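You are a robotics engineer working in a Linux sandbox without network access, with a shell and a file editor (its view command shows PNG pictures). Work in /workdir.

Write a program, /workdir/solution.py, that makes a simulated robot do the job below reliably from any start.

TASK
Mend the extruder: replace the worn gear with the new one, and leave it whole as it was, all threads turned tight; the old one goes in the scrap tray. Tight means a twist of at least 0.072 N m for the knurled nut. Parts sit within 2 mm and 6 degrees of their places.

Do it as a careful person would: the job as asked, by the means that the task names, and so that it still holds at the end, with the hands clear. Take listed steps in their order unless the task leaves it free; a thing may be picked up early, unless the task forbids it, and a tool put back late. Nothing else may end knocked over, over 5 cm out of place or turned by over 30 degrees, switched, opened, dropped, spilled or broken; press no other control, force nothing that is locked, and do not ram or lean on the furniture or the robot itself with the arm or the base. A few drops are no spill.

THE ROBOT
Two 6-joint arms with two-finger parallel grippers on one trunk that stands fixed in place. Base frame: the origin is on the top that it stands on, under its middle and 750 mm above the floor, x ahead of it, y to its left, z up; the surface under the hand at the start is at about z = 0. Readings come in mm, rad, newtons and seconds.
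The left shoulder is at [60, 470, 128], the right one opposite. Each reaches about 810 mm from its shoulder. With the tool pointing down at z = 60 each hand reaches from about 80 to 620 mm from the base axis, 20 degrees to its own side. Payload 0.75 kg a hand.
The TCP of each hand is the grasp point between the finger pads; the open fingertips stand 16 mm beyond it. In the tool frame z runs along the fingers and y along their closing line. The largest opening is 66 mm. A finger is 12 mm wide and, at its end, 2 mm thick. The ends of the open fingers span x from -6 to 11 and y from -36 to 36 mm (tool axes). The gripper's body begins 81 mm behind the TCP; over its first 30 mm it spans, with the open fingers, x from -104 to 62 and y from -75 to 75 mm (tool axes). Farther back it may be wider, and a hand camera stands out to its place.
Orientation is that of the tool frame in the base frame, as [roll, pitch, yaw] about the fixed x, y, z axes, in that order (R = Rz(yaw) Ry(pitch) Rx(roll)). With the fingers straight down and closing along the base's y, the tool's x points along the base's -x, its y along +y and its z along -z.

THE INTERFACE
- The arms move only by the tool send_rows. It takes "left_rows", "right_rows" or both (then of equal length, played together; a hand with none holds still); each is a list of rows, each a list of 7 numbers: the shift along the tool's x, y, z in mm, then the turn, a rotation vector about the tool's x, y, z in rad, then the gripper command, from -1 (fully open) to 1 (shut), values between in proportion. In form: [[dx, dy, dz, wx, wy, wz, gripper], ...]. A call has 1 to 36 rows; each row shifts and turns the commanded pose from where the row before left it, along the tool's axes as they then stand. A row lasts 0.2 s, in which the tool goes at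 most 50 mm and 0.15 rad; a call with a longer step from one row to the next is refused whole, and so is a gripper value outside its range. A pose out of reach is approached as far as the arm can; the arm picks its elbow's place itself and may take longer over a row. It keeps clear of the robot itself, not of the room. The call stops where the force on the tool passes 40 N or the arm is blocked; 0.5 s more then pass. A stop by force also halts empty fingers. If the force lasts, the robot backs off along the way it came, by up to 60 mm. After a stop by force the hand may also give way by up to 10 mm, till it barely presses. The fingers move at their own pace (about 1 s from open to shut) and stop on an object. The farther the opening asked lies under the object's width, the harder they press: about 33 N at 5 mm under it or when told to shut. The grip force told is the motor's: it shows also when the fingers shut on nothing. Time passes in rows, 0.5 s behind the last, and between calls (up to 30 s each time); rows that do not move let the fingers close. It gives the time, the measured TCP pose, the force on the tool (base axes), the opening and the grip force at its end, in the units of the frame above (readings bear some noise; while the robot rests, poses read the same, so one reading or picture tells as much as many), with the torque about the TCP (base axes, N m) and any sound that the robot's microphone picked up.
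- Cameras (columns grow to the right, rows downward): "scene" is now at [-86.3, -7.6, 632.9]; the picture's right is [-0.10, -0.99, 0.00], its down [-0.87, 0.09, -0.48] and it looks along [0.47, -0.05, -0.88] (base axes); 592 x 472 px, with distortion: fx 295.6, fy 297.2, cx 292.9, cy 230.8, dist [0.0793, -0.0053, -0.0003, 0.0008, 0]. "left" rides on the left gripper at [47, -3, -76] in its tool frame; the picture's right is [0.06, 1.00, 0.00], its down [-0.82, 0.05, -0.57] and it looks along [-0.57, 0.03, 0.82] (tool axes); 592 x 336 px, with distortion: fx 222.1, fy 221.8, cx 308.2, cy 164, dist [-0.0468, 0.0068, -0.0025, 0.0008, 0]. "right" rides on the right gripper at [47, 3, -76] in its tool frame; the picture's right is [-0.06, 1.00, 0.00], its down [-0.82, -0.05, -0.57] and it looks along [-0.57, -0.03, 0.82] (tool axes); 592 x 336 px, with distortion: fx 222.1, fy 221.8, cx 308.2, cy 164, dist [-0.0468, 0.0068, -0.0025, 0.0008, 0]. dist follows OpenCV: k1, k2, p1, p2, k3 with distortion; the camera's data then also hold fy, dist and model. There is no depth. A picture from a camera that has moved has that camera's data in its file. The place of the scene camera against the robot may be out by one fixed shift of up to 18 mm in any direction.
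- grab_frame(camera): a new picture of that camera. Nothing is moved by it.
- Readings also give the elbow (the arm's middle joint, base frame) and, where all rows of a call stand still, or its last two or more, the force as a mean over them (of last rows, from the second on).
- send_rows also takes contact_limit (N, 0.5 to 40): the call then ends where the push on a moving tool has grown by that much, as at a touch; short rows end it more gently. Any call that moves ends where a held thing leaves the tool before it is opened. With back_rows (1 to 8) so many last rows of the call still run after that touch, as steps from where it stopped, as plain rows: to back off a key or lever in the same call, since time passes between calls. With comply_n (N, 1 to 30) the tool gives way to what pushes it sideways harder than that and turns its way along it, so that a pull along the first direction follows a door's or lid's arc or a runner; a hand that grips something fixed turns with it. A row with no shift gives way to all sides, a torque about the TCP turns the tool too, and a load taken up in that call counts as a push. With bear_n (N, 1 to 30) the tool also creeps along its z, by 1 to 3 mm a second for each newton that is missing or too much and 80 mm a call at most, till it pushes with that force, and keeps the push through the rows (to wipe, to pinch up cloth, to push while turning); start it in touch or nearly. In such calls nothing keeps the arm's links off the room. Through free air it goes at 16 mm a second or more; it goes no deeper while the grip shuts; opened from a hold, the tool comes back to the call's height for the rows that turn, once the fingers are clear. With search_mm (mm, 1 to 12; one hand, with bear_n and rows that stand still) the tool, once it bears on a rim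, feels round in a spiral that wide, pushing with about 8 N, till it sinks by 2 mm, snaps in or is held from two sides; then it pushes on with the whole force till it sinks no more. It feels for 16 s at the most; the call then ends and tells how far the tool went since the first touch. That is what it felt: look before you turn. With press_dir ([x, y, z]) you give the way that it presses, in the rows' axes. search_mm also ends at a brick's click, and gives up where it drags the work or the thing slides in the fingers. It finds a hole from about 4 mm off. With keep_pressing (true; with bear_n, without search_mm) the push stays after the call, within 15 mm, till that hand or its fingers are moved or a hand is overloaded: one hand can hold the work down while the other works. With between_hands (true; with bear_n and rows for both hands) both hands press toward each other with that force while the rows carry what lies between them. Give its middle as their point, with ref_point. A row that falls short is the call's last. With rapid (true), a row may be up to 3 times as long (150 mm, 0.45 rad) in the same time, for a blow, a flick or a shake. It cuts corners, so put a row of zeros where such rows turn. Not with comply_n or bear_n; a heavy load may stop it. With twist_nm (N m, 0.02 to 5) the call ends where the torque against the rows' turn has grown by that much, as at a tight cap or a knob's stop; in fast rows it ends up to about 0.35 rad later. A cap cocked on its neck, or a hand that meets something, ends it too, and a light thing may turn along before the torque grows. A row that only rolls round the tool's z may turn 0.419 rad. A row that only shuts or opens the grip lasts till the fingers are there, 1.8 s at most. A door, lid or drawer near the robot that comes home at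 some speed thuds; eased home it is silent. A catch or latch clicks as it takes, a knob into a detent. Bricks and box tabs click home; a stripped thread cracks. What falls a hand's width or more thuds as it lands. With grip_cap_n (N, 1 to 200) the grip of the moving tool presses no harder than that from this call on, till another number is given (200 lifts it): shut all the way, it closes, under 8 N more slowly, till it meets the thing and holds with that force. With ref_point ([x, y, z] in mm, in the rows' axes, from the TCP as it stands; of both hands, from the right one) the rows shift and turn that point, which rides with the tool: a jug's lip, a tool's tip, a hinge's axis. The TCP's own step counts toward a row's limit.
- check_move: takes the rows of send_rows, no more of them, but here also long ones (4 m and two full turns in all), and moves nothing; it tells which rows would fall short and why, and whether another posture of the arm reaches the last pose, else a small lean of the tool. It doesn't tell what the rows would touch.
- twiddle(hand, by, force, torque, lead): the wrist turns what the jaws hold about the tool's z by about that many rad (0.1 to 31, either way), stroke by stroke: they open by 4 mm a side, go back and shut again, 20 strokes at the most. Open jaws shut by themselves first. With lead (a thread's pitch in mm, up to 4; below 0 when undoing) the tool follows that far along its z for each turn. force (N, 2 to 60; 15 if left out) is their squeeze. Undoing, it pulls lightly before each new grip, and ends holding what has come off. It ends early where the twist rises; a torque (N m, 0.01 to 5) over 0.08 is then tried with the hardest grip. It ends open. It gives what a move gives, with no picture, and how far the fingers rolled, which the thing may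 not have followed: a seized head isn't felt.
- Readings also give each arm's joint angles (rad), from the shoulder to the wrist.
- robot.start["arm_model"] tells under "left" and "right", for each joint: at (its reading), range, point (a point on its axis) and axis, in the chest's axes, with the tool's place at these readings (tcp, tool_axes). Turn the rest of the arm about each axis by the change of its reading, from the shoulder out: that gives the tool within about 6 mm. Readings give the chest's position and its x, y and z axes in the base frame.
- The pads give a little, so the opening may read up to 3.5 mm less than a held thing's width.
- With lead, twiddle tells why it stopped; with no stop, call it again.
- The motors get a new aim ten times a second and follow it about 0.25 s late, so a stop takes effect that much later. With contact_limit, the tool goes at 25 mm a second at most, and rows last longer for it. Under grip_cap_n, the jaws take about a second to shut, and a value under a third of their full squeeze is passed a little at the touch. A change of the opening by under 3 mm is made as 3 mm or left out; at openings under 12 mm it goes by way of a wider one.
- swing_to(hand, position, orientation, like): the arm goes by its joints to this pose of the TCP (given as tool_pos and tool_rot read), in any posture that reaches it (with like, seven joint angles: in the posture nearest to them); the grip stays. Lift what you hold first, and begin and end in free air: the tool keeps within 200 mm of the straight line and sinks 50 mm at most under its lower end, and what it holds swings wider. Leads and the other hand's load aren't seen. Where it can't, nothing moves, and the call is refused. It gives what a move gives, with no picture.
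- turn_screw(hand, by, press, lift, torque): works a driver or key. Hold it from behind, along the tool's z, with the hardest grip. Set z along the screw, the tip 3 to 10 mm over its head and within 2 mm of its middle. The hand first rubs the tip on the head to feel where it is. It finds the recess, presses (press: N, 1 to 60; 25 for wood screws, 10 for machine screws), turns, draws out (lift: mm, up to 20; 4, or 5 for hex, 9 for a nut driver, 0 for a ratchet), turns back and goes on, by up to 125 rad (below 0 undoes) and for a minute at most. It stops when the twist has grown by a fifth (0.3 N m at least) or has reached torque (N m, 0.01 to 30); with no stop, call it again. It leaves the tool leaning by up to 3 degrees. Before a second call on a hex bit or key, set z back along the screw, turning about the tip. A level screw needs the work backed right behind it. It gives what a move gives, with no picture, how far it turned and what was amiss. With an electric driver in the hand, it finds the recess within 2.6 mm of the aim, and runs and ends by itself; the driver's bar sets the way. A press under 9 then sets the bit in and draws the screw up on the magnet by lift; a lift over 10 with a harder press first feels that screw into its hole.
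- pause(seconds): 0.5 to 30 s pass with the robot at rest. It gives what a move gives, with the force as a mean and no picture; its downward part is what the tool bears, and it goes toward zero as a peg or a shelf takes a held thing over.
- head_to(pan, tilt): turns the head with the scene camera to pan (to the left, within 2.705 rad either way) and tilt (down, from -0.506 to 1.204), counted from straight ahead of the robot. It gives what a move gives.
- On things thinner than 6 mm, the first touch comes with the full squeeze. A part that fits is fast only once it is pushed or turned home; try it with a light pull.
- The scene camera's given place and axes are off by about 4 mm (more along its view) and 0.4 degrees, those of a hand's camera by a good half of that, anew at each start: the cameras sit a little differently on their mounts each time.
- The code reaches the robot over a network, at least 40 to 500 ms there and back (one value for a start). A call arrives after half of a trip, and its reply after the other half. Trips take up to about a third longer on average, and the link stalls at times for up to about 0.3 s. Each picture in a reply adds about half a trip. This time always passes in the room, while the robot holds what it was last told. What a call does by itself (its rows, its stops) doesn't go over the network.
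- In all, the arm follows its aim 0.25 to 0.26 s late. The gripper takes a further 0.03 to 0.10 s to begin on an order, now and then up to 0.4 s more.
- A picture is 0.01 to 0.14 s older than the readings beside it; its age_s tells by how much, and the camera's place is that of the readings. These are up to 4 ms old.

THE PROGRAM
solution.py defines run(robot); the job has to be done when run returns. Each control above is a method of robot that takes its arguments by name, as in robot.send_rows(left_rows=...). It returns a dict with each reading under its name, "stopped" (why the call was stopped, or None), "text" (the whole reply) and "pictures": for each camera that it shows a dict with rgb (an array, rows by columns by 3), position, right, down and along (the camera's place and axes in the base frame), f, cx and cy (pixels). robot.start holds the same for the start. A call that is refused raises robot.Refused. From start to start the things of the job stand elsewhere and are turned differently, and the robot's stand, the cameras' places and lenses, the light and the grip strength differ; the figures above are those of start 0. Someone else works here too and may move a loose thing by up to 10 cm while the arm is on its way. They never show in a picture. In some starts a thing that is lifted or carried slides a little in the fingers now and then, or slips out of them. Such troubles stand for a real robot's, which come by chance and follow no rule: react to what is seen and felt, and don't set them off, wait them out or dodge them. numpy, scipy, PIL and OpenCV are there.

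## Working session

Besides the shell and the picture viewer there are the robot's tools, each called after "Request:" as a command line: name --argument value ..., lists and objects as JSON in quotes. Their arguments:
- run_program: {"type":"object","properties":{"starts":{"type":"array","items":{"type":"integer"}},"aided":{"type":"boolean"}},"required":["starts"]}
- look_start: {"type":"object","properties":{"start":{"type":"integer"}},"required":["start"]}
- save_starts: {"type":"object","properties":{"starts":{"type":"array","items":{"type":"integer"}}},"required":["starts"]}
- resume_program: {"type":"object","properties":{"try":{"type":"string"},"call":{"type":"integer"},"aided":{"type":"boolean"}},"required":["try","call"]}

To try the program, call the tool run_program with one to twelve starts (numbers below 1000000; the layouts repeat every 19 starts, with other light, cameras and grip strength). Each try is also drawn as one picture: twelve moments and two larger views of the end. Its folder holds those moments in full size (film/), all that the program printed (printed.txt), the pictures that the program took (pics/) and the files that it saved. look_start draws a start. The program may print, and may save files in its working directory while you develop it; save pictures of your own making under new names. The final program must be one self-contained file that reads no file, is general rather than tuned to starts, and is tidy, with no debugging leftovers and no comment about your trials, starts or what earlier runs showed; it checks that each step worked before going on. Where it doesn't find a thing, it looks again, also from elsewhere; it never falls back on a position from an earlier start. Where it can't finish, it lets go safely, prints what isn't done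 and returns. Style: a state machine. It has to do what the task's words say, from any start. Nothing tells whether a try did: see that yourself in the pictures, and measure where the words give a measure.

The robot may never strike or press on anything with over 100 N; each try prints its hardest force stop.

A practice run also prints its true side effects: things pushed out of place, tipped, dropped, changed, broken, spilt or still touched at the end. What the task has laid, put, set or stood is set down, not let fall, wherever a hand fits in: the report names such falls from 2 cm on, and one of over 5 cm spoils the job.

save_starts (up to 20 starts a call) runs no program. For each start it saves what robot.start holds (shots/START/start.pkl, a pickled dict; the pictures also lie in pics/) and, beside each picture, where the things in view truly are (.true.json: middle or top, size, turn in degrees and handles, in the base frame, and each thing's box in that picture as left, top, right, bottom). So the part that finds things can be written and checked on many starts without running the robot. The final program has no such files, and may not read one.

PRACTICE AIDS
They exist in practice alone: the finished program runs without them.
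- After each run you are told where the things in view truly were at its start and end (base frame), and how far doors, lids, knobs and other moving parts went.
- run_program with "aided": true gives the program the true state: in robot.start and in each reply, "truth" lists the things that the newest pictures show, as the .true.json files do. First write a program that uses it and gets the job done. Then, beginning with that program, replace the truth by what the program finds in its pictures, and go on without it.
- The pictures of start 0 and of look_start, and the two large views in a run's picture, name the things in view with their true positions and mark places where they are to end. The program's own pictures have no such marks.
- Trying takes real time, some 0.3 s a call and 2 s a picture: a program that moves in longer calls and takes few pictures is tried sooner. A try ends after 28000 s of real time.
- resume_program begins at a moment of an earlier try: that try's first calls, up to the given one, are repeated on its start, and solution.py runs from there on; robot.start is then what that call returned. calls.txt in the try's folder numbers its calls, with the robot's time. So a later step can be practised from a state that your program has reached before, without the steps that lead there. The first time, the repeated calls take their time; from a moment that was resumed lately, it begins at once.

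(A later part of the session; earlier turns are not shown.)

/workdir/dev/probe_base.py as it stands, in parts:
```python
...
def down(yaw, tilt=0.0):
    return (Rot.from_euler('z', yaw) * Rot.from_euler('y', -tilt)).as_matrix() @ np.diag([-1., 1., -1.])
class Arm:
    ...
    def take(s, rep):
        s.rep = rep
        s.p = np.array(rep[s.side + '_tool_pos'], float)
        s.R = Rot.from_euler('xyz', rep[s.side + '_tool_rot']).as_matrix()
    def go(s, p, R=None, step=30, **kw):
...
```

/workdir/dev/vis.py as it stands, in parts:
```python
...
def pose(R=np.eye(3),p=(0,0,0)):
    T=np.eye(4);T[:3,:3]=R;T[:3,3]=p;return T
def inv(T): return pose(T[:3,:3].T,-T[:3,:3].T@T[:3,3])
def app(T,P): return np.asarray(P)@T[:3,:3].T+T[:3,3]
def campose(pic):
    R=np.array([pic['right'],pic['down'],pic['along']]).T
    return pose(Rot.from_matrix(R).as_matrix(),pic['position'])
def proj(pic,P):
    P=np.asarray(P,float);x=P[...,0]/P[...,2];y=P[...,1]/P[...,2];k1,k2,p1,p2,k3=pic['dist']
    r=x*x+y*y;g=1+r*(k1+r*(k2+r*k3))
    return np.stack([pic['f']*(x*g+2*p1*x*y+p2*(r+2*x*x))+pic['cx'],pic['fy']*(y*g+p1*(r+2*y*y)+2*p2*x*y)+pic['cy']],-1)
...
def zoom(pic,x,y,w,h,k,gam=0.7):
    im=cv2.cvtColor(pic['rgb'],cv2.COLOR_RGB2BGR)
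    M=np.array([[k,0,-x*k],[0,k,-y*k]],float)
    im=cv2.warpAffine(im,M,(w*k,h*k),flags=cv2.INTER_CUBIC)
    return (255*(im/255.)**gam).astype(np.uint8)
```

Request:
run_program --starts '[0]' --aided true

```text
start 0: the program ran to its end; ended at 94 s after 87 calls; force stops 0; side effects: none; picture: runs/004_start0/film.png
truly, at the start (base frame, mm): extruder middle [163.0, -225.0, 46.0], turned -91.0 degrees; extruder cover middle [163.0, -225.0, 77.0], turned -91.0 degrees; new gear middle [226.0, 12.0, 13.0], turned -88.0 degrees; knurled nut middle [148.0, -209.0, 89.0], turned -91.0 degrees; knurled nut middle [178.0, -240.0, 89.0], turned -91.0 degrees; scrap top [205.0, 134.0, 4.0], turned -99.0 degrees; leaflet middle [376.0, -265.0, 169.0], turned -90.0 degrees; soldering iron middle [325.0, -490.0, 39.0], turned -90.0 degrees; cell charger test button middle [330.0, 390.0, 25.0], slid to -0.0 (shut 0.0, open 3.0); cell charger middle [400.0, 390.0, 17.0], turned -90.0 degrees; iron rest middle [300.0, -490.0, 24.0], turned -90.0 degrees; soldering iron cord middle [306.0, -428.0, 6.0]; reflow hot plate start button middle [252.0, 525.0, 28.0], slid to -0.0 (shut 0.0, open 3.0); rough bracket middle [220.0, 470.0, 21.0], turned -90.0 degrees; tip cleaner middle [440.0, -600.0, 20.0], turned -90.0 degrees; bench power supply volts dial middle [399.0, 222.0, 75.0], turned to 0.0 degrees (shut 0.0, open 180.0)
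truly, at the end (base frame, mm): extruder middle [163.0, -225.0, 46.0], turned -91.0 degrees; extruder cover middle [163.0, -225.0, 77.0], turned -91.0 degrees; new gear middle [226.0, 12.0, 13.0], turned -88.0 degrees; knurled nut middle [148.0, -209.0, 89.0], turned -91.0 degrees; knurled nut middle [178.0, -240.0, 89.0], turned -91.0 degrees; scrap top [205.0, 134.0, 4.0], turned -99.0 degrees; leaflet middle [376.0, -265.0, 169.0], turned -90.0 degrees; spares tray middle [228.0, -43.0, 5.0], turned -88.0 degrees; cell charger test button middle [330.0, 390.0, 25.0], slid to -0.0 (shut 0.0, open 3.0); cell charger middle [400.0, 390.0, 17.0], turned -90.0 degrees; reflow hot plate start button middle [252.0, 525.0, 28.0], slid to -0.0 (shut 0.0, open 3.0); soldering iron cord middle [306.0, -428.0, 6.0]; rough bracket middle [220.0, 470.0, 21.0], turned -90.0 degrees; bench power supply volts dial middle [399.0, 222.0, 75.0], turned to 0.0 degrees (shut 0.0, open 180.0); soldering iron middle [325.0, -490.0, 39.0], turned -90.0 degrees; bench power supply power switch middle [403.0, 240.0, 28.0], turned to -7.0 degrees (shut -7.0, open 7.0)
truly, parts that move: cell charger test button slides from 0 (shut) to 3 (open) mm: -0 at the start, -0 to -0 on the way, -0 at the end; reflow hot plate start button slides from 0 (shut) to 3 (open) mm: -0 at the start, -0 to -0 on the way, -0 at the end; bench power supply volts dial turns from 0 (shut) to 180 (open) degrees: 0 at the start, 0 to 0 on the way, 0 at the end; bench power supply power switch turns from -7 (shut) to 7 (open) degrees: -7 at the start, -7 to -7 on the way, -7 at the end; insert press knob slides from 0 (shut) to 75 (open) mm: -0 at the start, -0 to -0 on the way, -0 at the end
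.3 -3.5] [-1.31 -0.29 -0.29] F [-0.6, 0.9, -0.6] None [] 0.6 64.6
go [ 163. -225.  144.] err [ 1.4 -2.5 -2.4] [-1.15 -0.36 -0.29] F [-0.1, 0.6, 0.7] None [] 0.6 65.4
go [ 163. -225.  143.] err [ 1.8 -1.3 -1.5] [-0.8  -0.57 -0.18] F [0.5, 1.5, 0.1] None [] 0.54 66.3
go [ 163. -225.  142.] err [ 2.  -0.3 -0.6] [-0.48 -0.7  -0.18] F [0.1, 0.4, 0.7] None [] 0.55 67.1
go [ 163. -225.  141.] err [ 1.7 -1.  -0.9] [-0.59 -0.66 -0.18] F [0.8, 1.3, 2.1] None [] 0.59 67.9
go [ 163. -225.  140.] err [ 1.7 -1.1 -0.2] [-0.59 -0.66 -0.18] F [0.3, 0.5, 1.5] None [] 0.89 68.8
go [ 163. -225.  139.] err [ 2.  -1.  -0.1] [-0.48 -0.7  -0.18] F [1.5, 1.5, 0.6] None [] 0.65 69.6
go [ 163. -225.  138.] err [ 1.9 -1.1  0.8] [-0.48 -0.7  -0.18] F [1.1, 0.2, 1.2] None [] 0.56 70.4
go [ 163. -225.  137.] err [ 1.8 -1.1  1.3] [-0.43 -0.73 -0.18] F [0.0, 0.3, 2.1] None [] 0.62 71.3
go [ 163. -225.  138.] err [ 1.6 -1.7 -0.5] [-0.59 -0.66 -0.18] F [-0.4, 1.0, 0.7] None [] 0.6 72.1
go [ 163. -225.  139.] err [ 1.6 -1.8 -1.6] [-0.59 -0.66 -0.18] F [-1.2, -0.3, 0.4] None [] 0.6 72.9
go [ 163. -225.  140.] err [ 1.2 -2.7 -2.8] [-0.83 -0.49 -0.18] F [0.4, 0.3, -0.3] None [] 0.59 73.8
go [ 163. -225.  160.] err [ 0.6 -5.3 -9.2] [-1.68 -0.14 -0.29] F [-0.1, 0.6, -2.6] None [] 0.95 74.6
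go [ 163. -225.  140.] err [ 2.1 -1.3  1.2] [-0.3  -0.72 -0.18] F [0.2, 0.4, 0.9] None [] 0.67 75.4
rows [ 1.7 -2.  -2.4] [-0.78 -0.52 -0.18] [0.8, 1.0, 1.2]
go [ 163. -225.  160.] err [ 0.7 -5.  -9.6] [-1.7  -0.19 -0.29] F [0.3, 0.6, -2.7] None [] 0.59 78.2
go [ 163. -225.  140.] err [ 2.1 -1.5  0.6] [-0.3  -0.72 -0.18] F [0.9, 0.5, 1.6] None [] 0.6 79.1
rows [ 1.  -2.2 -2.6] [-1.04 -0.41 -0.18] [0.4, 0.6, -0.4]
go [ 163. -225.  160.] err [ 0.4 -4.1 -6.1] [-1.68 -0.14 -0.29] F [-0.4, -0.8, -1.9] None [] 0.6 82.7
go [ 163. -225.  140.] err [ 0.9 -1.9  3.3] [-0.41 -0.67 -0.18] F [0.0, -0.3, 1.3] None [] 0.59 83.6
rows [ 1.1 -2.1 -2.3] [-0.78 -0.52 -0.18] [-0.5, 0.6, 0.4]
go [ 163. -225.  140.] err [ 1.4 -1.9 -2.3] [-0.67 -0.56 -0.18] F [0.8, 1.4, 0.5] None [] 1.11 88.3
49.9 0.1
go [ 163. -225.  140.] err [ 1.2 -2.1 -2.3] [-0.78 -0.52 -0.07] F [-0.8, -0.3, -0.6] None [] 0.73 89.5
33.0 0.0
go [ 163. -225.  140.] err [ 1.6 -1.9 -2.4] [-0.67 -0.56 -0.07] F [1.2, 1.9, 0.2] None [] 0.96 90.9
17.0 0.1
go [ 163. -225.  140.] err [ 1.3 -2.  -2.4] [-0.67 -0.56 -0.07] F [0.8, 0.6, 0.1] None [] 0.81 92.1
0.0 25.3
go [ 163. -225.  140.] err [ 0.9 -2.2 -2.4] [-0.86 -0.42 -0.12] F [-0.8, -0.4, -0.4] None [] 1.24 93.9
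65.9 0.0
```

```bash
cd /workdir; cat > tmp/m.py <<'E'
import pickle,numpy as np
from scipy.spatial.transform import Rotation as Rot
np.set_printoptions(precision=1,suppress=True,linewidth=200)
L=pickle.load(open('runs/004_start0/log.pkl','rb'))
q0=np.array(L[4]['rep']['right_joint angles'])
for l in L[:65]:
    r=l['rep'];print(l['tag'],l['cp']-[163,-225,140],np.array(r['right_tool_pos'])-[163,-225,140],np.int32(np.round((np.array(r['right_joint angles'])-q0)*1000)))
E
python3 tmp/m.py
```

```text
pause [0. 0. 0.] [ 2.3 -1.2  2.1] [ 2 -2  0 -5  2  0  0]
pause [0. 0. 0.] [ 2.3 -1.3  1.9] [ 2 -2  0 -4  2  0  0]
pause [0. 0. 0.] [ 2.3 -1.5  1.7] [ 2 -2  0 -4  2  0  0]
pause [0. 0. 0.] [ 2.1 -2.   1.1] [ 0  0  0 -2  2  0  0]
pause [0. 0. 0.] [ 2.4 -2.4  0.2] [0 0 0 0 0 0 0]
0 [1. 0. 0.] [ 2.9 -2.6  0.2] [-2  0  0  0  0  0 -4]
0 [2. 0. 0.] [ 3.2 -2.3 -0.1] [-3  2  0  0  0 -4 -5]
0 [3. 0. 0.] [ 3.3 -2.3 -0.2] [-3  2  0  0  0 -4 -5]
0 [4. 0. 0.] [ 3.7 -2.4 -1.4] [-5  5  0  0  0 -4 -7]
0 [5. 0. 0.] [ 5.  -2.7 -1.5] [-10   7   0   0   0  -4 -10]
0 [6. 0. 0.] [ 5.1 -2.6 -1.5] [-10   7   0   0   0  -4 -10]
0 [7. 0. 0.] [ 5.8 -3.  -2.1] [-12  10   0  -2   0  -4 -14]
0 [6. 0. 0.] [ 6.  -2.5 -2.1] [-14  12   0  -2   0  -5 -14]
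0 [5. 0. 0.] [ 6.1 -2.5 -2.1] [-14  12   0  -2   0  -5 -14]
0 [4. 0. 0.] [ 6.1 -2.5 -2.1] [-14  12   0  -2   0  -5 -14]
0 [3. 0. 0.] [ 5.2 -1.8 -2.4] [ -9  10   0  -2   0  -5 -10]
0 [2. 0. 0.] [ 4.3 -1.4 -2.3] [-5 10  0 -2  0 -5 -7]
0 [1. 0. 0.] [ 3.1 -1.2 -2.2] [-2 10  0 -2  0 -5 -4]
0 [0. 0. 0.] [ 2.7 -1.1 -2.3] [ 0 10  0 -2  0 -5  0]
0 [-1.  0.  0.] [ 2.  -0.9 -2.3] [ 4 10  0 -2  0 -5  2]
0 [-2.  0.  0.] [ 1.8 -0.9 -2.4] [ 4 10  0  0  0 -5  2]
0 [-3.  0.  0.] [ 0.8 -0.7 -2.1] [ 9 10  0  0  0 -5  7]
0 [-2.  0.  0.] [ 0.8 -0.7 -2.1] [ 9 10  0  0  0 -5  7]
0 [-1.  0.  0.] [ 0.7 -0.7 -2.2] [ 9 10  0  0  0 -5  7]
0 [0. 0. 0.] [ 0.8 -0.7 -2.2] [ 9 10  0  0  0 -5  7]
1 [0. 1. 0.] [ 0.7 -0.8 -2.3] [ 9 10  0  0  0 -5  7]
1 [0. 2. 0.] [ 0.8 -0.7 -2.3] [ 9 10  0  0  0 -5  7]
1 [0. 3. 0.] [ 0.4 -0.7 -3.5] [ 9 14  0  0  0 -7  7]
1 [0. 4. 0.] [ 0.4 -0.6 -3.5] [ 9 14  0  0  0 -7  7]
1 [0. 5. 0.] [ 0.5 -0.2 -3.9] [ 9 17  0 -2  0 -7  9]
1 [0. 6. 0.] [ 1.3  1.1 -4.4] [ 9 23  0 -4  0 -7  9]
1 [0. 7. 0.] [ 1.3  1.7 -4. ] [ 9 23  0 -7  0 -7  9]
1 [0. 6. 0.] [ 1.4  1.9 -3.9] [ 9 23  0 -7  0 -7  9]
1 [0. 5. 0.] [ 1.4  2.  -3.7] [ 9 23  0 -7  0 -7  9]
1 [0. 4. 0.] [ 1.5  2.  -3.7] [ 9 23  0 -7  0 -7  9]
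1 [0. 3. 0.] [ 1.5  1.9 -3.7] [ 9 23  0 -7  0 -7  7]
1 [0. 2. 0.] [ 1.6  1.8 -3.2] [ 9 21  0 -7  0 -7  7]
1 [0. 1. 0.] [ 1.4  0.8 -2.6] [ 9 16  0 -4  0 -7  7]
1 [0. 0. 0.] [ 1.1  0.  -2.7] [ 9 12  0 -2  0 -7  7]
1 [ 0. -1.  0.] [ 1.7 -0.7 -2.5] [ 5 10  0  0  0 -7  5]
1 [ 0. -2.  0.] [ 1.6 -2.  -3.2] [ 4 10  0  3  0 -7  2]
1 [ 0. -3.  0.] [ 1.2 -3.2 -3.2] [ 4  5  0  7  0 -7  2]
1 [ 0. -2.  0.] [ 1.2 -3.3 -3.2] [ 4  5  0  7  0 -7  2]
1 [ 0. -1.  0.] [ 1.  -3.6 -3.2] [ 4  5  0  8  0 -5  2]
1 [0. 0. 0.] [ 1.  -3.6 -3.2] [ 4  5  0  7  0 -5  2]
2 [0. 0. 1.] [ 1.  -3.6 -3.1] [ 4  5  0  7  0 -5  2]
2 [0. 0. 2.] [ 0.8 -3.9 -2.9] [4 5 0 7 0 0 2]
2 [0. 0. 3.] [ 0.6 -4.8 -2.9] [4 5 0 7 0 3 2]
2 [0. 0. 4.] [ 0.8 -4.5 -1. ] [4 5 0 2 0 9 2]
2 [0. 0. 5.] [ 0.9 -4.1  0. ] [ 4  3  0 -2  0 14  2]
2 [0. 0. 6.] [ 0.6 -4.6  0.2] [ 4  3  0 -4  0 17  2]
2 [0. 0. 7.] [ 0.9 -3.8  1.3] [ 4  3  0 -7  0 19  2]
2 [0. 0. 6.] [ 1.  -3.7  1.5] [ 4  3  0 -7  0 19  2]
2 [0. 0. 5.] [ 1.1 -3.3  1.5] [ 4  3  0 -7  0 16  2]
2 [0. 0. 4.] [ 1.4 -2.5  1.6] [ 4  3  0 -7  0 14  2]
2 [0. 0. 3.] [ 1.8 -1.3  1.5] [ 4  3  0 -7  0  7  2]
2 [0. 0. 2.] [ 2.  -0.3  1.4] [ 4  3  0 -7  0  2  3]
2 [0. 0. 1.] [ 1.7 -1.   0.1] [ 4  3  0 -4  0 -2  2]
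2 [0. 0. 0.] [ 1.7 -1.1 -0.2] [ 4  3  0 -2  0 -4  2]
2 [ 0.  0. -1.] [ 2.  -1.  -1.1] [ 4  3  0  2  0 -7  2]
2 [ 0.  0. -2.] [ 1.9 -1.1 -1.2] [ 4  3  0  2  0 -9  2]
2 [ 0.  0. -3.] [ 1.8 -1.1 -1.7] [  4   3   0   3   0 -12   2]
2 [ 0.  0. -2.] [ 1.6 -1.7 -2.5] [  4   3   0   7   0 -12   2]
2 [ 0.  0. -1.] [ 1.6 -1.8 -2.6] [  4   3   0   7   0 -12   2]
2 [0. 0. 0.] [ 1.2 -2.7 -2.8] [ 4  3  0  7  0 -7  2]
```

```bash
cd /workdir; cat > tmp/m.py <<'E'
import sys;sys.path.insert(0,'dev')
from vis import *
import pickle,glob,json
np.set_printoptions(precision=2,suppress=True,linewidth=200)
out=[]
for s in range(19):
    d=pickle.load(open(f'shots/{s}/start.pkl','rb'));pic=d['pictures']['right']
    T=pose(Rot.from_euler('xyz',d['right_tool_rot']).as_matrix(),d['right_tool_pos']);X=inv(T)@campose(pic)
    print(s,X[:3,3],np.degrees(Rot.from_matrix(X[:3,:3]).as_rotvec()),pic['rgb'].shape,pic['f'],pic['fy'],pic['cx'],pic['cy'],pic['dist'][:2],'L',d['left_tool_pos'],'R',d['right_tool_pos'])
    if s<6:
        im=zoom(pic,200,80,220,100,3,.5)
        for y in(-33,33):
            for x in(-6,0,6):
                u=(proj(pic,app(inv(X),[x,y,16]))-[200,80])*3;cv2.circle(im,tuple(np.int32(u)),2,(0,0,255),-1)
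        out.append(im)
fs=sorted(glob.glob('runs/004_start0/pics/*_right.png'))[1:]
for f in fs[:4]:
    pic=json.load(open(f[:-3]+'json'));pic['rgb']=cv2.imread(f)[...,::-1].copy();out.append(zoom(pic,200,80,220,100,3,.5))
cv2.imwrite('tmp/a.png',np.vstack([np.hstack(out[i:i+2]) for i in range(0,10,2)]))
E
python3 tmp/m.py
```

```text
0 [ 45.92   3.84 -76.38] [-26.9  -28.51  90.26] (336, 592, 3) 222.1 221.8 308.2 164.0 [-0.05  0.01] L [395.8, 469.7, 256.8] R [334.2, -455.4, 263.2]
1 [ 47.28   1.46 -76.36] [-26.86 -28.57  90.16] (336, 592, 3) 222.1 221.8 308.2 164.0 [-0.05  0.01] L [395.2, 468.4, 250.9] R [381.7, -440.5, 257.6]
2 [ 47.06   1.67 -75.87] [-26.97 -28.54  90.29] (336, 592, 3) 222.1 221.8 308.2 164.0 [-0.05  0.01] L [394.6, 468.5, 202.1] R [264.5, -325.1, 348.3]
3 [ 48.81   2.54 -76.25] [-26.85 -28.41  90.17] (336, 592, 3) 222.1 221.8 308.2 164.0 [-0.05  0.01] L [287.7, 13.5, 223.9] R [312.9, -277.9, 313.2]
4 [ 47.48   4.25 -76.08] [-26.82 -28.47  90.23] (336, 592, 3) 222.1 221.8 308.2 164.0 [-0.05  0.01] L [395.3, 471.3, 202.4] R [299.2, -338.5, 340.1]
5 [ 47.5    1.4  -76.31] [-26.83 -28.5   90.15] (336, 592, 3) 222.1 221.8 308.2 164.0 [-0.05  0.01] L [395.9, 468.8, 266.8] R [325.5, -400.6, 273.4]
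6 [ 48.23   2.3  -75.85] [-27.03 -28.55  90.28] (336, 592, 3) 222.1 221.8 308.2 164.0 [-0.05  0.01] L [289.1, -1.2, 223.8] R [352.4, -466.9, 314.3]
7 [ 45.38   3.55 -76.21] [-26.93 -28.48  90.29] (336, 592, 3) 222.1 221.8 308.2 164.0 [-0.05  0.01] L [396.3, 469.5, 266.4] R [363.3, -438.2, 273.3]
8 [ 45.87   1.1  -76.69] [-26.83 -28.46  90.22] (336, 592, 3) 222.1 221.8 308.2 164.0 [-0.05  0.01] L [286.1, 39.3, 262.5] R [335.6, -249.0, 264.9]
9 [ 46.16   4.36 -76.21] [-26.86 -28.57  90.19] (336, 592, 3) 222.1 221.8 308.2 164.0 [-0.05  0.01] L [394.7, 470.2, 202.6] R [271.8, -318.8, 332.5]
10 [ 45.46   3.88 -76.33] [-26.91 -28.54  90.16] (336, 592, 3) 222.1 221.8 308.2 164.0 [-0.05  0.01] L [396.3, 469.2, 265.2] R [354.5, -372.5, 271.1]
11 [ 47.03   1.5  -76.17] [-26.91 -28.48  90.19] (336, 592, 3) 222.1 221.8 308.2 164.0 [-0.05  0.01] L [394.8, 469.9, 202.0] R [294.5, -407.1, 352.8]
12 [ 45.92   3.54 -76.3 ] [-26.9  -28.51  90.24] (336, 592, 3) 222.1 221.8 308.2 164.0 [-0.05  0.01] L [395.6, 469.7, 242.4] R [314.2, -348.9, 250.0]
13 [ 45.7    3.79 -76.57] [-26.96 -28.53  90.26] (336, 592, 3) 222.1 221.8 308.2 164.0 [-0.05  0.01] L [394.2, 471.6, 202.2] R [285.7, -364.4, 325.3]
14 [ 45.82   3.87 -76.2 ] [-26.99 -28.49  90.23] (336, 592, 3) 222.1 221.8 308.2 164.0 [-0.05  0.01] L [394.8, 469.2, 202.2] R [294.0, -338.5, 320.9]
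15 [ 48.31   3.57 -75.96] [-26.84 -28.47  90.34] (336, 592, 3) 222.1 221.8 308.2 164.0 [-0.05  0.01] L [396.5, 468.8, 294.4] R [311.8, -379.0, 301.9]
16 [ 46.16   1.92 -75.98] [-26.85 -28.57  90.25] (336, 592, 3) 222.1 221.8 308.2 164.0 [-0.05  0.01] L [394.5, 468.3, 201.8] R [300.3, -326.4, 355.0]
17 [ 45.51   1.86 -76.17] [-26.82 -28.55  90.2 ] (336, 592, 3) 222.1 221.8 308.2 164.0 [-0.05  0.01] L [396.2, 468.2, 268.3] R [272.9, -362.1, 274.3]
18 [ 46.4    1.8  -76.13] [-26.9  -28.47  90.21] (336, 592, 3) 222.1 221.8 308.2 164.0 [-0.05  0.01] L [395.0, 468.1, 202.4] R [312.5, -404.9, 327.0]
```

View /workdir/tmp/a.png

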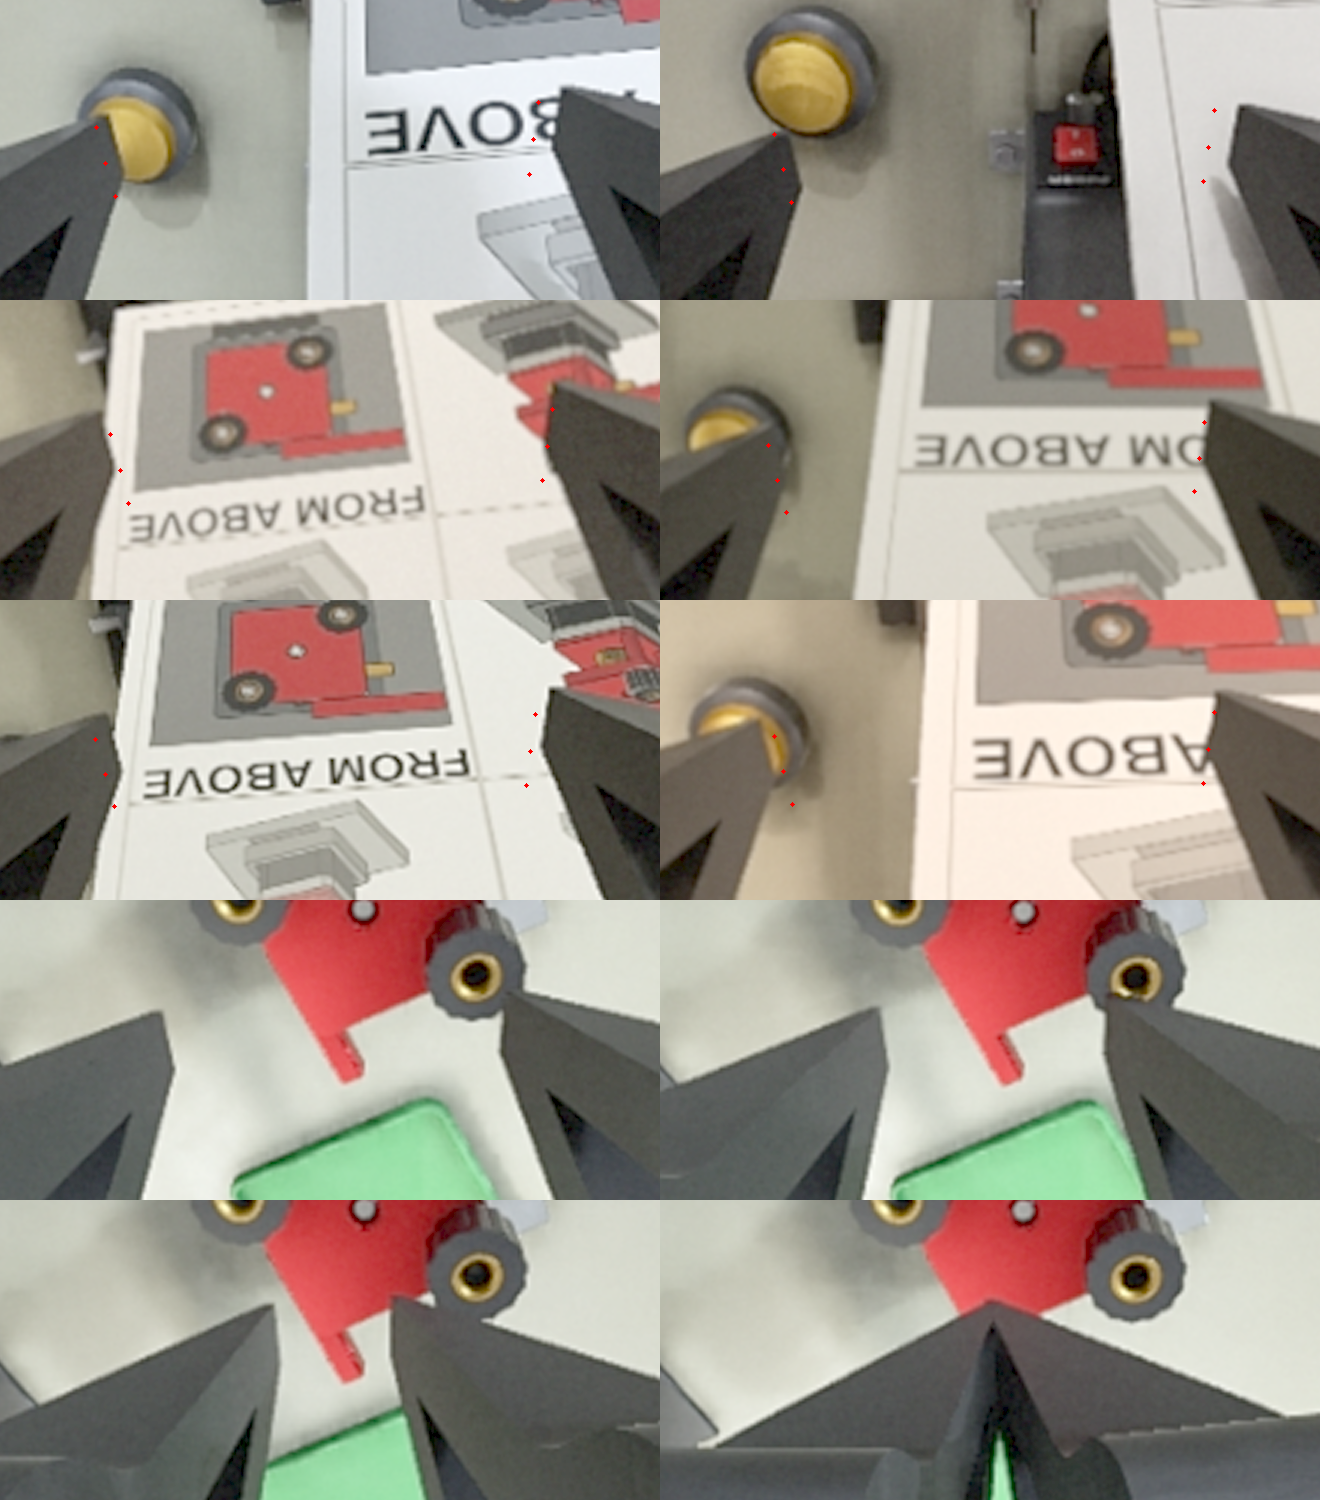

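```bash
cd /workdir; cat dev/probe_base.py | sed 's/^        print(.go., p.*$//' > solution.py; cat >> solution.py <<'E'
def run(robot):
    T = {t['name']: t for t in robot.start['truth']}
    e = np.array(T['extruder']['centre'])
    a = Arm(robot, 'right')
    log=[]
    def snap(tag):
        a.take(robot.pause(seconds=0.5))
        r = robot.grab_frame(camera='right')
        log.append(dict(tag=tag,pic=r['pictures']['right'], p=a.p, R=a.R, q=a.rep['right_joint angles'], gap=a.rep['right_finger_gap'], truth=r.get('truth'),cp=a.cp,cR=a.cR))
    a.go([a.p[0]-70, a.p[1], a.p[2]], down(0))
    a.go([200, -330, 240], down(0.8))
    a.go([110, -300, 200], down(1.5))
    a.go([60, -130, 150], down(1.5,0.0))
    for g in (-1,-0.6,-0.2,0.2,0.6,-1):
        a.g=g; a.go(a.cp); snap('finger')
    yaw0 = np.arctan2(e[1] + 470, e[0] - 60)
    a.go([e[0], e[1], 170], down(yaw0))
    for dy in (0, -0.7, -1.4, -2.1, 0, 0.7, 1.4, 2.1):
        a.go([e[0], e[1], 135], down(yaw0 + dy)); snap('roll')
    a.go([e[0], e[1], 135], down(yaw0))
    u=np.array([np.cos(yaw0),np.sin(yaw0),0]);v=np.array([-u[1],u[0],0])
    for du,dv,z in((0,0,120),(0,0,150),(0,0,180),(-40,0,150),(-80,0,150),(-40,50,150),(-40,90,150),(-40,-50,150),(0,-40,135),(0,40,135),(15,0,135)):
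        a.go(np.array([e[0], e[1], z])+du*u+dv*v); snap('shift')
    pickle.dump(dict(log=log,model=robot.start['arm_model'],T=T), open('log.pkl', 'wb'))
E
```

```text
(no output)
```

Request:
run_program --starts '[0,1,2,5]' --aided true

```text
start 0: the program ran to its end; ended at 81 s after 81 calls; force stops 0; side effects: none; picture: runs/005_start0/film.png
truly, at the start (base frame, mm): extruder middle [163.0, -225.0, 46.0], turned -91.0 degrees; extruder cover middle [163.0, -225.0, 77.0], turned -91.0 degrees; new gear middle [226.0, 12.0, 13.0], turned -88.0 degrees; knurled nut middle [148.0, -209.0, 89.0], turned -91.0 degrees; knurled nut middle [178.0, -240.0, 89.0], turned -91.0 degrees; scrap top [205.0, 134.0, 4.0], turned -99.0 degrees; leaflet middle [376.0, -265.0, 169.0], turned -90.0 degrees; soldering iron middle [325.0, -490.0, 39.0], turned -90.0 degrees; cell charger test button middle [330.0, 390.0, 25.0], slid to -0.0 (shut 0.0, open 3.0); cell charger middle [400.0, 390.0, 17.0], turned -90.0 degrees; iron rest middle [300.0, -490.0, 24.0], turned -90.0 degrees; soldering iron cord middle [306.0, -428.0, 6.0]; reflow hot plate start button middle [252.0, 525.0, 28.0], slid to -0.0 (shut 0.0, open 3.0); rough bracket middle [220.0, 470.0, 21.0], turned -90.0 degrees; tip cleaner middle [440.0, -600.0, 20.0], turned -90.0 degrees; bench power supply volts dial middle [399.0, 222.0, 75.0], turned to 0.0 degrees (shut 0.0, open 180.0)
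truly, at the end (base frame, mm): extruder middle [163.0, -225.0, 46.0], turned -91.0 degrees; extruder cover middle [163.0, -225.0, 77.0], turned -91.0 degrees; new gear middle [226.0, 12.0, 13.0], turned -88.0 degrees; knurled nut middle [148.0, -209.0, 89.0], turned -91.0 degrees; knurled nut middle [178.0, -240.0, 89.0], turned -91.0 degrees; scrap top [205.0, 134.0, 4.0], turned -99.0 degrees; leaflet middle [376.0, -265.0, 169.0], turned -90.0 degrees; spares tray middle [228.0, -43.0, 5.0], turned -88.0 degrees; cell charger test button middle [330.0, 390.0, 25.0], slid to -0.0 (shut 0.0, open 3.0); cell charger middle [400.0, 390.0, 17.0], turned -90.0 degrees; reflow hot plate start button middle [252.0, 525.0, 28.0], slid to -0.0 (shut 0.0, open 3.0); soldering iron cord middle [306.0, -428.0, 6.0]; rough bracket middle [220.0, 470.0, 21.0], turned -90.0 degrees; bench power supply volts dial middle [399.0, 222.0, 75.0], turned to 0.0 degrees (shut 0.0, open 180.0); soldering iron middle [325.0, -490.0, 39.0], turned -90.0 degrees; bench power supply power switch middle [403.0, 240.0, 28.0], turned to -7.0 degrees (shut -7.0, open 7.0)
truly, parts that move: cell charger test button slides from 0 (shut) to 3 (open) mm: -0 at the start, -0 to -0 on the way, -0 at the end; reflow hot plate start button slides from 0 (shut) to 3 (open) mm: -0 at the start, -0 to -0 on the way, -0 at the end; bench power supply volts dial turns from 0 (shut) to 180 (open) degrees: 0 at the start, 0 to 0 on the way, 0 at the end; bench power supply power switch turns from -7 (shut) to 7 (open) degrees: -7 at the start, -7 to -7 on the way, -7 at the end; insert press knob slides from 0 (shut) to 75 (open) mm: -0 at the start, -0 to -0 on the way, -0 at the end

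start 1: the program ran to its end; ended at 74 s after 81 calls; force stops 0; side effects: none; picture: runs/005_start1/film.png
truly, at the start (base frame, mm): extruder middle [201.0, -206.0, 46.0], turned -53.0 degrees; extruder cover middle [201.0, -206.0, 77.0], turned -53.0 degrees; new gear middle [211.0, 49.0, 13.0], turned -80.0 degrees; knurled nut middle [180.0, -204.0, 89.0], turned -53.0 degrees; knurled nut middle [223.0, -209.0, 89.0], turned -53.0 degrees; scrap top [214.0, 175.0, 4.0], turned -76.0 degrees; soldering station power switch middle [457.0, -422.0, 68.0], turned to -7.0 degrees (shut -7.0, open 7.0); cell charger test button middle [330.0, 440.0, 25.0], slid to -0.0 (shut 0.0, open 3.0); soldering iron middle [325.0, -440.0, 39.0], turned -90.0 degrees; cell charger middle [400.0, 440.0, 17.0], turned -90.0 degrees; leaflet middle [376.0, -215.0, 169.0], turned -90.0 degrees; iron rest middle [300.0, -440.0, 24.0], turned -90.0 degrees; bench power supply volts dial middle [399.0, 272.0, 75.0], turned to 0.0 degrees (shut 0.0, open 180.0); tip cleaner middle [440.0, -550.0, 20.0], turned -90.0 degrees; soldering iron cord middle [306.0, -378.0, 6.0]; reflow hot plate start button middle [252.0, 575.0, 28.0], slid to -0.0 (shut 0.0, open 3.0)
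truly, at the end (base frame, mm): extruder middle [201.0, -206.0, 46.0], turned -53.0 degrees; extruder cover middle [201.0, -206.0, 77.0], turned -53.0 degrees; new gear middle [211.0, 49.0, 13.0], turned -80.0 degrees; knurled nut middle [180.0, -204.0, 89.0], turned -53.0 degrees; knurled nut middle [223.0, -209.0, 89.0], turned -53.0 degrees; scrap top [214.0, 175.0, 4.0], turned -76.0 degrees; leaflet middle [376.0, -215.0, 169.0], turned -90.0 degrees; spares tray middle [221.0, -5.0, 5.0], turned -80.0 degrees; soldering iron cord middle [306.0, -378.0, 6.0]; cell charger test button middle [330.0, 440.0, 25.0], slid to -0.0 (shut 0.0, open 3.0); cell charger middle [400.0, 440.0, 17.0], turned -90.0 degrees; bench power supply volts dial middle [399.0, 272.0, 75.0], turned to 0.0 degrees (shut 0.0, open 180.0); soldering iron middle [325.0, -440.0, 39.0], turned -90.0 degrees; iron rest middle [300.0, -440.0, 24.0], turned -90.0 degrees; reflow hot plate start button middle [252.0, 575.0, 28.0], slid to -0.0 (shut 0.0, open 3.0); bench power supply power switch middle [403.0, 290.0, 28.0], turned to -7.0 degrees (shut -7.0, open 7.0)
truly, parts that move: soldering station power switch turns from -7 (shut) to 7 (open) degrees: -7 at the start, -7 to -7 on the way, -7 at the end; cell charger test button slides from 0 (shut) to 3 (open) mm: -0 at the start, -0 to -0 on the way, -0 at the end; bench power supply volts dial turns from 0 (shut) to 180 (open) degrees: 0 at the start, 0 to 0 on the way, 0 at the end; reflow hot plate start button slides from 0 (shut) to 3 (open) mm: -0 at the start, -0 to -0 on the way, -0 at the end; bench power supply power switch turns from -7 (shut) to 7 (open) degrees: -7 at the start, -7 to -7 on the way, -7 at the end; bench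 power supply output button slides from 0 (shut) to 3 (open) mm: -0 at the start, -0 to -0 on the way, -0 at the end

start 2: the program ran to its end; ended at 81 s after 81 calls; force stops 0; side effects: none; picture: runs/005_start2/film.png
truly, at the start (base frame, mm): extruder middle [178.0, -190.0, 46.0], turned -140.0 degrees; extruder cover middle [178.0, -190.0, 77.0], turned -140.0 degrees; new gear middle [188.0, 47.0, 13.0], turned -83.0 degrees; knurled nut middle [180.0, -168.0, 89.0], turned -140.0 degrees; knurled nut middle [177.0, -211.0, 89.0], turned -140.0 degrees; scrap top [207.0, 167.0, 4.0], turned -88.0 degrees; cell charger test button middle [330.0, 440.0, 25.0], slid to -0.0 (shut 0.0, open 3.0); cell charger middle [400.0, 440.0, 17.0], turned -90.0 degrees; bench power supply volts dial middle [399.0, 272.0, 75.0], turned to 0.0 degrees (shut 0.0, open 180.0); leaflet middle [376.0, -215.0, 169.0], turned -90.0 degrees; reflow hot plate start button middle [252.0, 575.0, 28.0], slid to -0.0 (shut 0.0, open 3.0); bench power supply power switch middle [403.0, 290.0, 28.0], turned to -7.0 degrees (shut -7.0, open 7.0); rough bracket middle [220.0, 520.0, 21.0], turned -90.0 degrees; pasted board middle [225.0, 400.0, 6.0], turned -86.0 degrees; test fan middle [319.0, 240.0, 42.0], turned to 0.0 degrees (shut 0.0, open 360.0); bench power supply output button middle [405.0, 198.0, 85.0], slid to -0.0 (shut 0.0, open 3.0)
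truly, at the end (base frame, mm): extruder middle [178.0, -190.0, 46.0], turned -140.0 degrees; extruder cover middle [178.0, -190.0, 77.0], turned -140.0 degrees; new gear middle [188.0, 47.0, 13.0], turned -83.0 degrees; knurled nut middle [180.0, -168.0, 89.0], turned -140.0 degrees; knurled nut middle [177.0, -211.0, 89.0], turned -140.0 degrees; scrap top [207.0, 167.0, 4.0], turned -88.0 degrees; cell charger test button middle [330.0, 440.0, 25.0], slid to -0.0 (shut 0.0, open 3.0); cell charger middle [400.0, 440.0, 17.0], turned -90.0 degrees; leaflet middle [376.0, -215.0, 169.0], turned -90.0 degrees; spares tray middle [194.0, -8.0, 5.0], turned -83.0 degrees; bench power supply volts dial middle [399.0, 272.0, 75.0], turned to 0.0 degrees (shut 0.0, open 180.0); reflow hot plate start button middle [252.0, 575.0, 28.0], slid to -0.0 (shut 0.0, open 3.0); bench power supply power switch middle [403.0, 290.0, 28.0], turned to -7.0 degrees (shut -7.0, open 7.0); rough bracket middle [220.0, 520.0, 21.0], turned -90.0 degrees; pasted board middle [225.0, 400.0, 6.0], turned -86.0 degrees; soldering iron cord middle [306.0, -378.0, 6.0]
truly, parts that move: cell charger test button slides from 0 (shut) to 3 (open) mm: -0 at the start, -0 to -0 on the way, -0 at the end; bench power supply volts dial turns from 0 (shut) to 180 (open) degrees: 0 at the start, 0 to 0 on the way, 0 at the end; reflow hot plate start button slides from 0 (shut) to 3 (open) mm: -0 at the start, -0 to -0 on the way, -0 at the end; bench power supply power switch turns from -7 (shut) to 7 (open) degrees: -7 at the start, -7 to -7 on the way, -7 at the end; test fan turns from 0 (shut) to 360 (open) degrees: 0 at the start, 0 to 0 on the way, 0 at the end; bench power supply output button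 slides from 0 (shut) to 3 (open) mm: -0 at the start, -0 to -0 on the way, -0 at the end

start 5: the program ran to its end; ended at 101 s after 81 calls; force stops 0; side effects: none; picture: runs/005_start5/film.png
truly, at the start (base frame, mm): extruder middle [210.0, -201.0, 46.0], turned -134.0 degrees; extruder cover middle [210.0, -201.0, 77.0], turned -134.0 degrees; new gear middle [227.0, 23.0, 13.0], turned -97.0 degrees; knurled nut middle [210.0, -179.0, 89.0], turned -134.0 degrees; knurled nut middle [211.0, -223.0, 89.0], turned -134.0 degrees; scrap top [232.0, 138.0, 4.0], turned -90.0 degrees; leaflet middle [376.0, -215.0, 169.0], turned -90.0 degrees; soldering iron middle [325.0, -440.0, 39.0], turned -90.0 degrees; cell charger test button middle [330.0, 440.0, 25.0], slid to -0.0 (shut 0.0, open 3.0); cell charger middle [400.0, 440.0, 17.0], turned -90.0 degrees; soldering iron cord middle [306.0, -378.0, 6.0]; iron rest middle [300.0, -440.0, 24.0], turned -90.0 degrees; bench power supply volts dial middle [399.0, 272.0, 75.0], turned to 0.0 degrees (shut 0.0, open 180.0); reflow hot plate start button middle [252.0, 575.0, 28.0], slid to -0.0 (shut 0.0, open 3.0); bench power supply power switch middle [403.0, 290.0, 28.0], turned to -7.0 degrees (shut -7.0, open 7.0); rough bracket middle [220.0, 520.0, 21.0], turned -90.0 degrees
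truly, at the end (base frame, mm): extruder middle [210.0, -201.0, 46.0], turned -134.0 degrees; extruder cover middle [210.0, -201.0, 77.0], turned -134.0 degrees; new gear middle [227.0, 23.0, 13.0], turned -97.0 degrees; knurled nut middle [210.0, -179.0, 89.0], turned -134.0 degrees; knurled nut middle [211.0, -223.0, 89.0], turned -134.0 degrees; scrap top [232.0, 138.0, 4.0], turned -90.0 degrees; leaflet middle [376.0, -215.0, 169.0], turned -90.0 degrees; spares tray middle [221.0, -31.0, 5.0], turned -97.0 degrees; soldering iron cord middle [306.0, -378.0, 6.0]; cell charger test button middle [330.0, 440.0, 25.0], slid to -0.0 (shut 0.0, open 3.0); cell charger middle [400.0, 440.0, 17.0], turned -90.0 degrees; bench power supply volts dial middle [399.0, 272.0, 75.0], turned to 0.0 degrees (shut 0.0, open 180.0); soldering iron middle [325.0, -440.0, 39.0], turned -90.0 degrees; iron rest middle [300.0, -440.0, 24.0], turned -90.0 degrees; reflow hot plate start button middle [252.0, 575.0, 28.0], slid to -0.0 (shut 0.0, open 3.0); bench power supply power switch middle [403.0, 290.0, 28.0], turned to -7.0 degrees (shut -7.0, open 7.0)
truly, parts that move: cell charger test button slides from 0 (shut) to 3 (open) mm: -0 at the start, -0 to -0 on the way, -0 at the end; bench power supply volts dial turns from 0 (shut) to 180 (open) degrees: 0 at the start, 0 to 0 on the way, 0 at the end; reflow hot plate start button slides from 0 (shut) to 3 (open) mm: -0 at the start, -0 to -0 on the way, -0 at the end; bench power supply power switch turns from -7 (shut) to 7 (open) degrees: -7 at the start, -7 to -7 on the way, -7 at the end; bench power supply output button slides from 0 (shut) to 3 (open) mm: -0 at the start, -0 to -0 on the way, -0 at the end
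```

```bash
cd /workdir; cat > tmp/m.py <<'E'
import sys;sys.path.insert(0,'dev')
from vis import *
import pickle
D=pickle.load(open('runs/005_start2/log.pkl','rb'))['log']
out=[]
for i in (0,3):
    im=zoom(D[i]['pic'],0,80,592,256,2,.45);print(D[i]['gap'])
    for x in range(0,592,50):cv2.putText(im,str(x),(x*2,12),0,.4,(0,0,255));cv2.line(im,(2*x,14),(2*x,22),(0,0,255))
    for y in range(100,336,50):cv2.putText(im,str(y),(600,(y-80)*2+4),0,.4,(0,0,255));cv2.line(im,(590,(y-80)*2),(598,(y-80)*2),(0,0,255))
    out.append(im)
cv2.imwrite('tmp/a.png',np.vstack(out))
E
python3 tmp/m.py
```

```text
66.0
26.0
```

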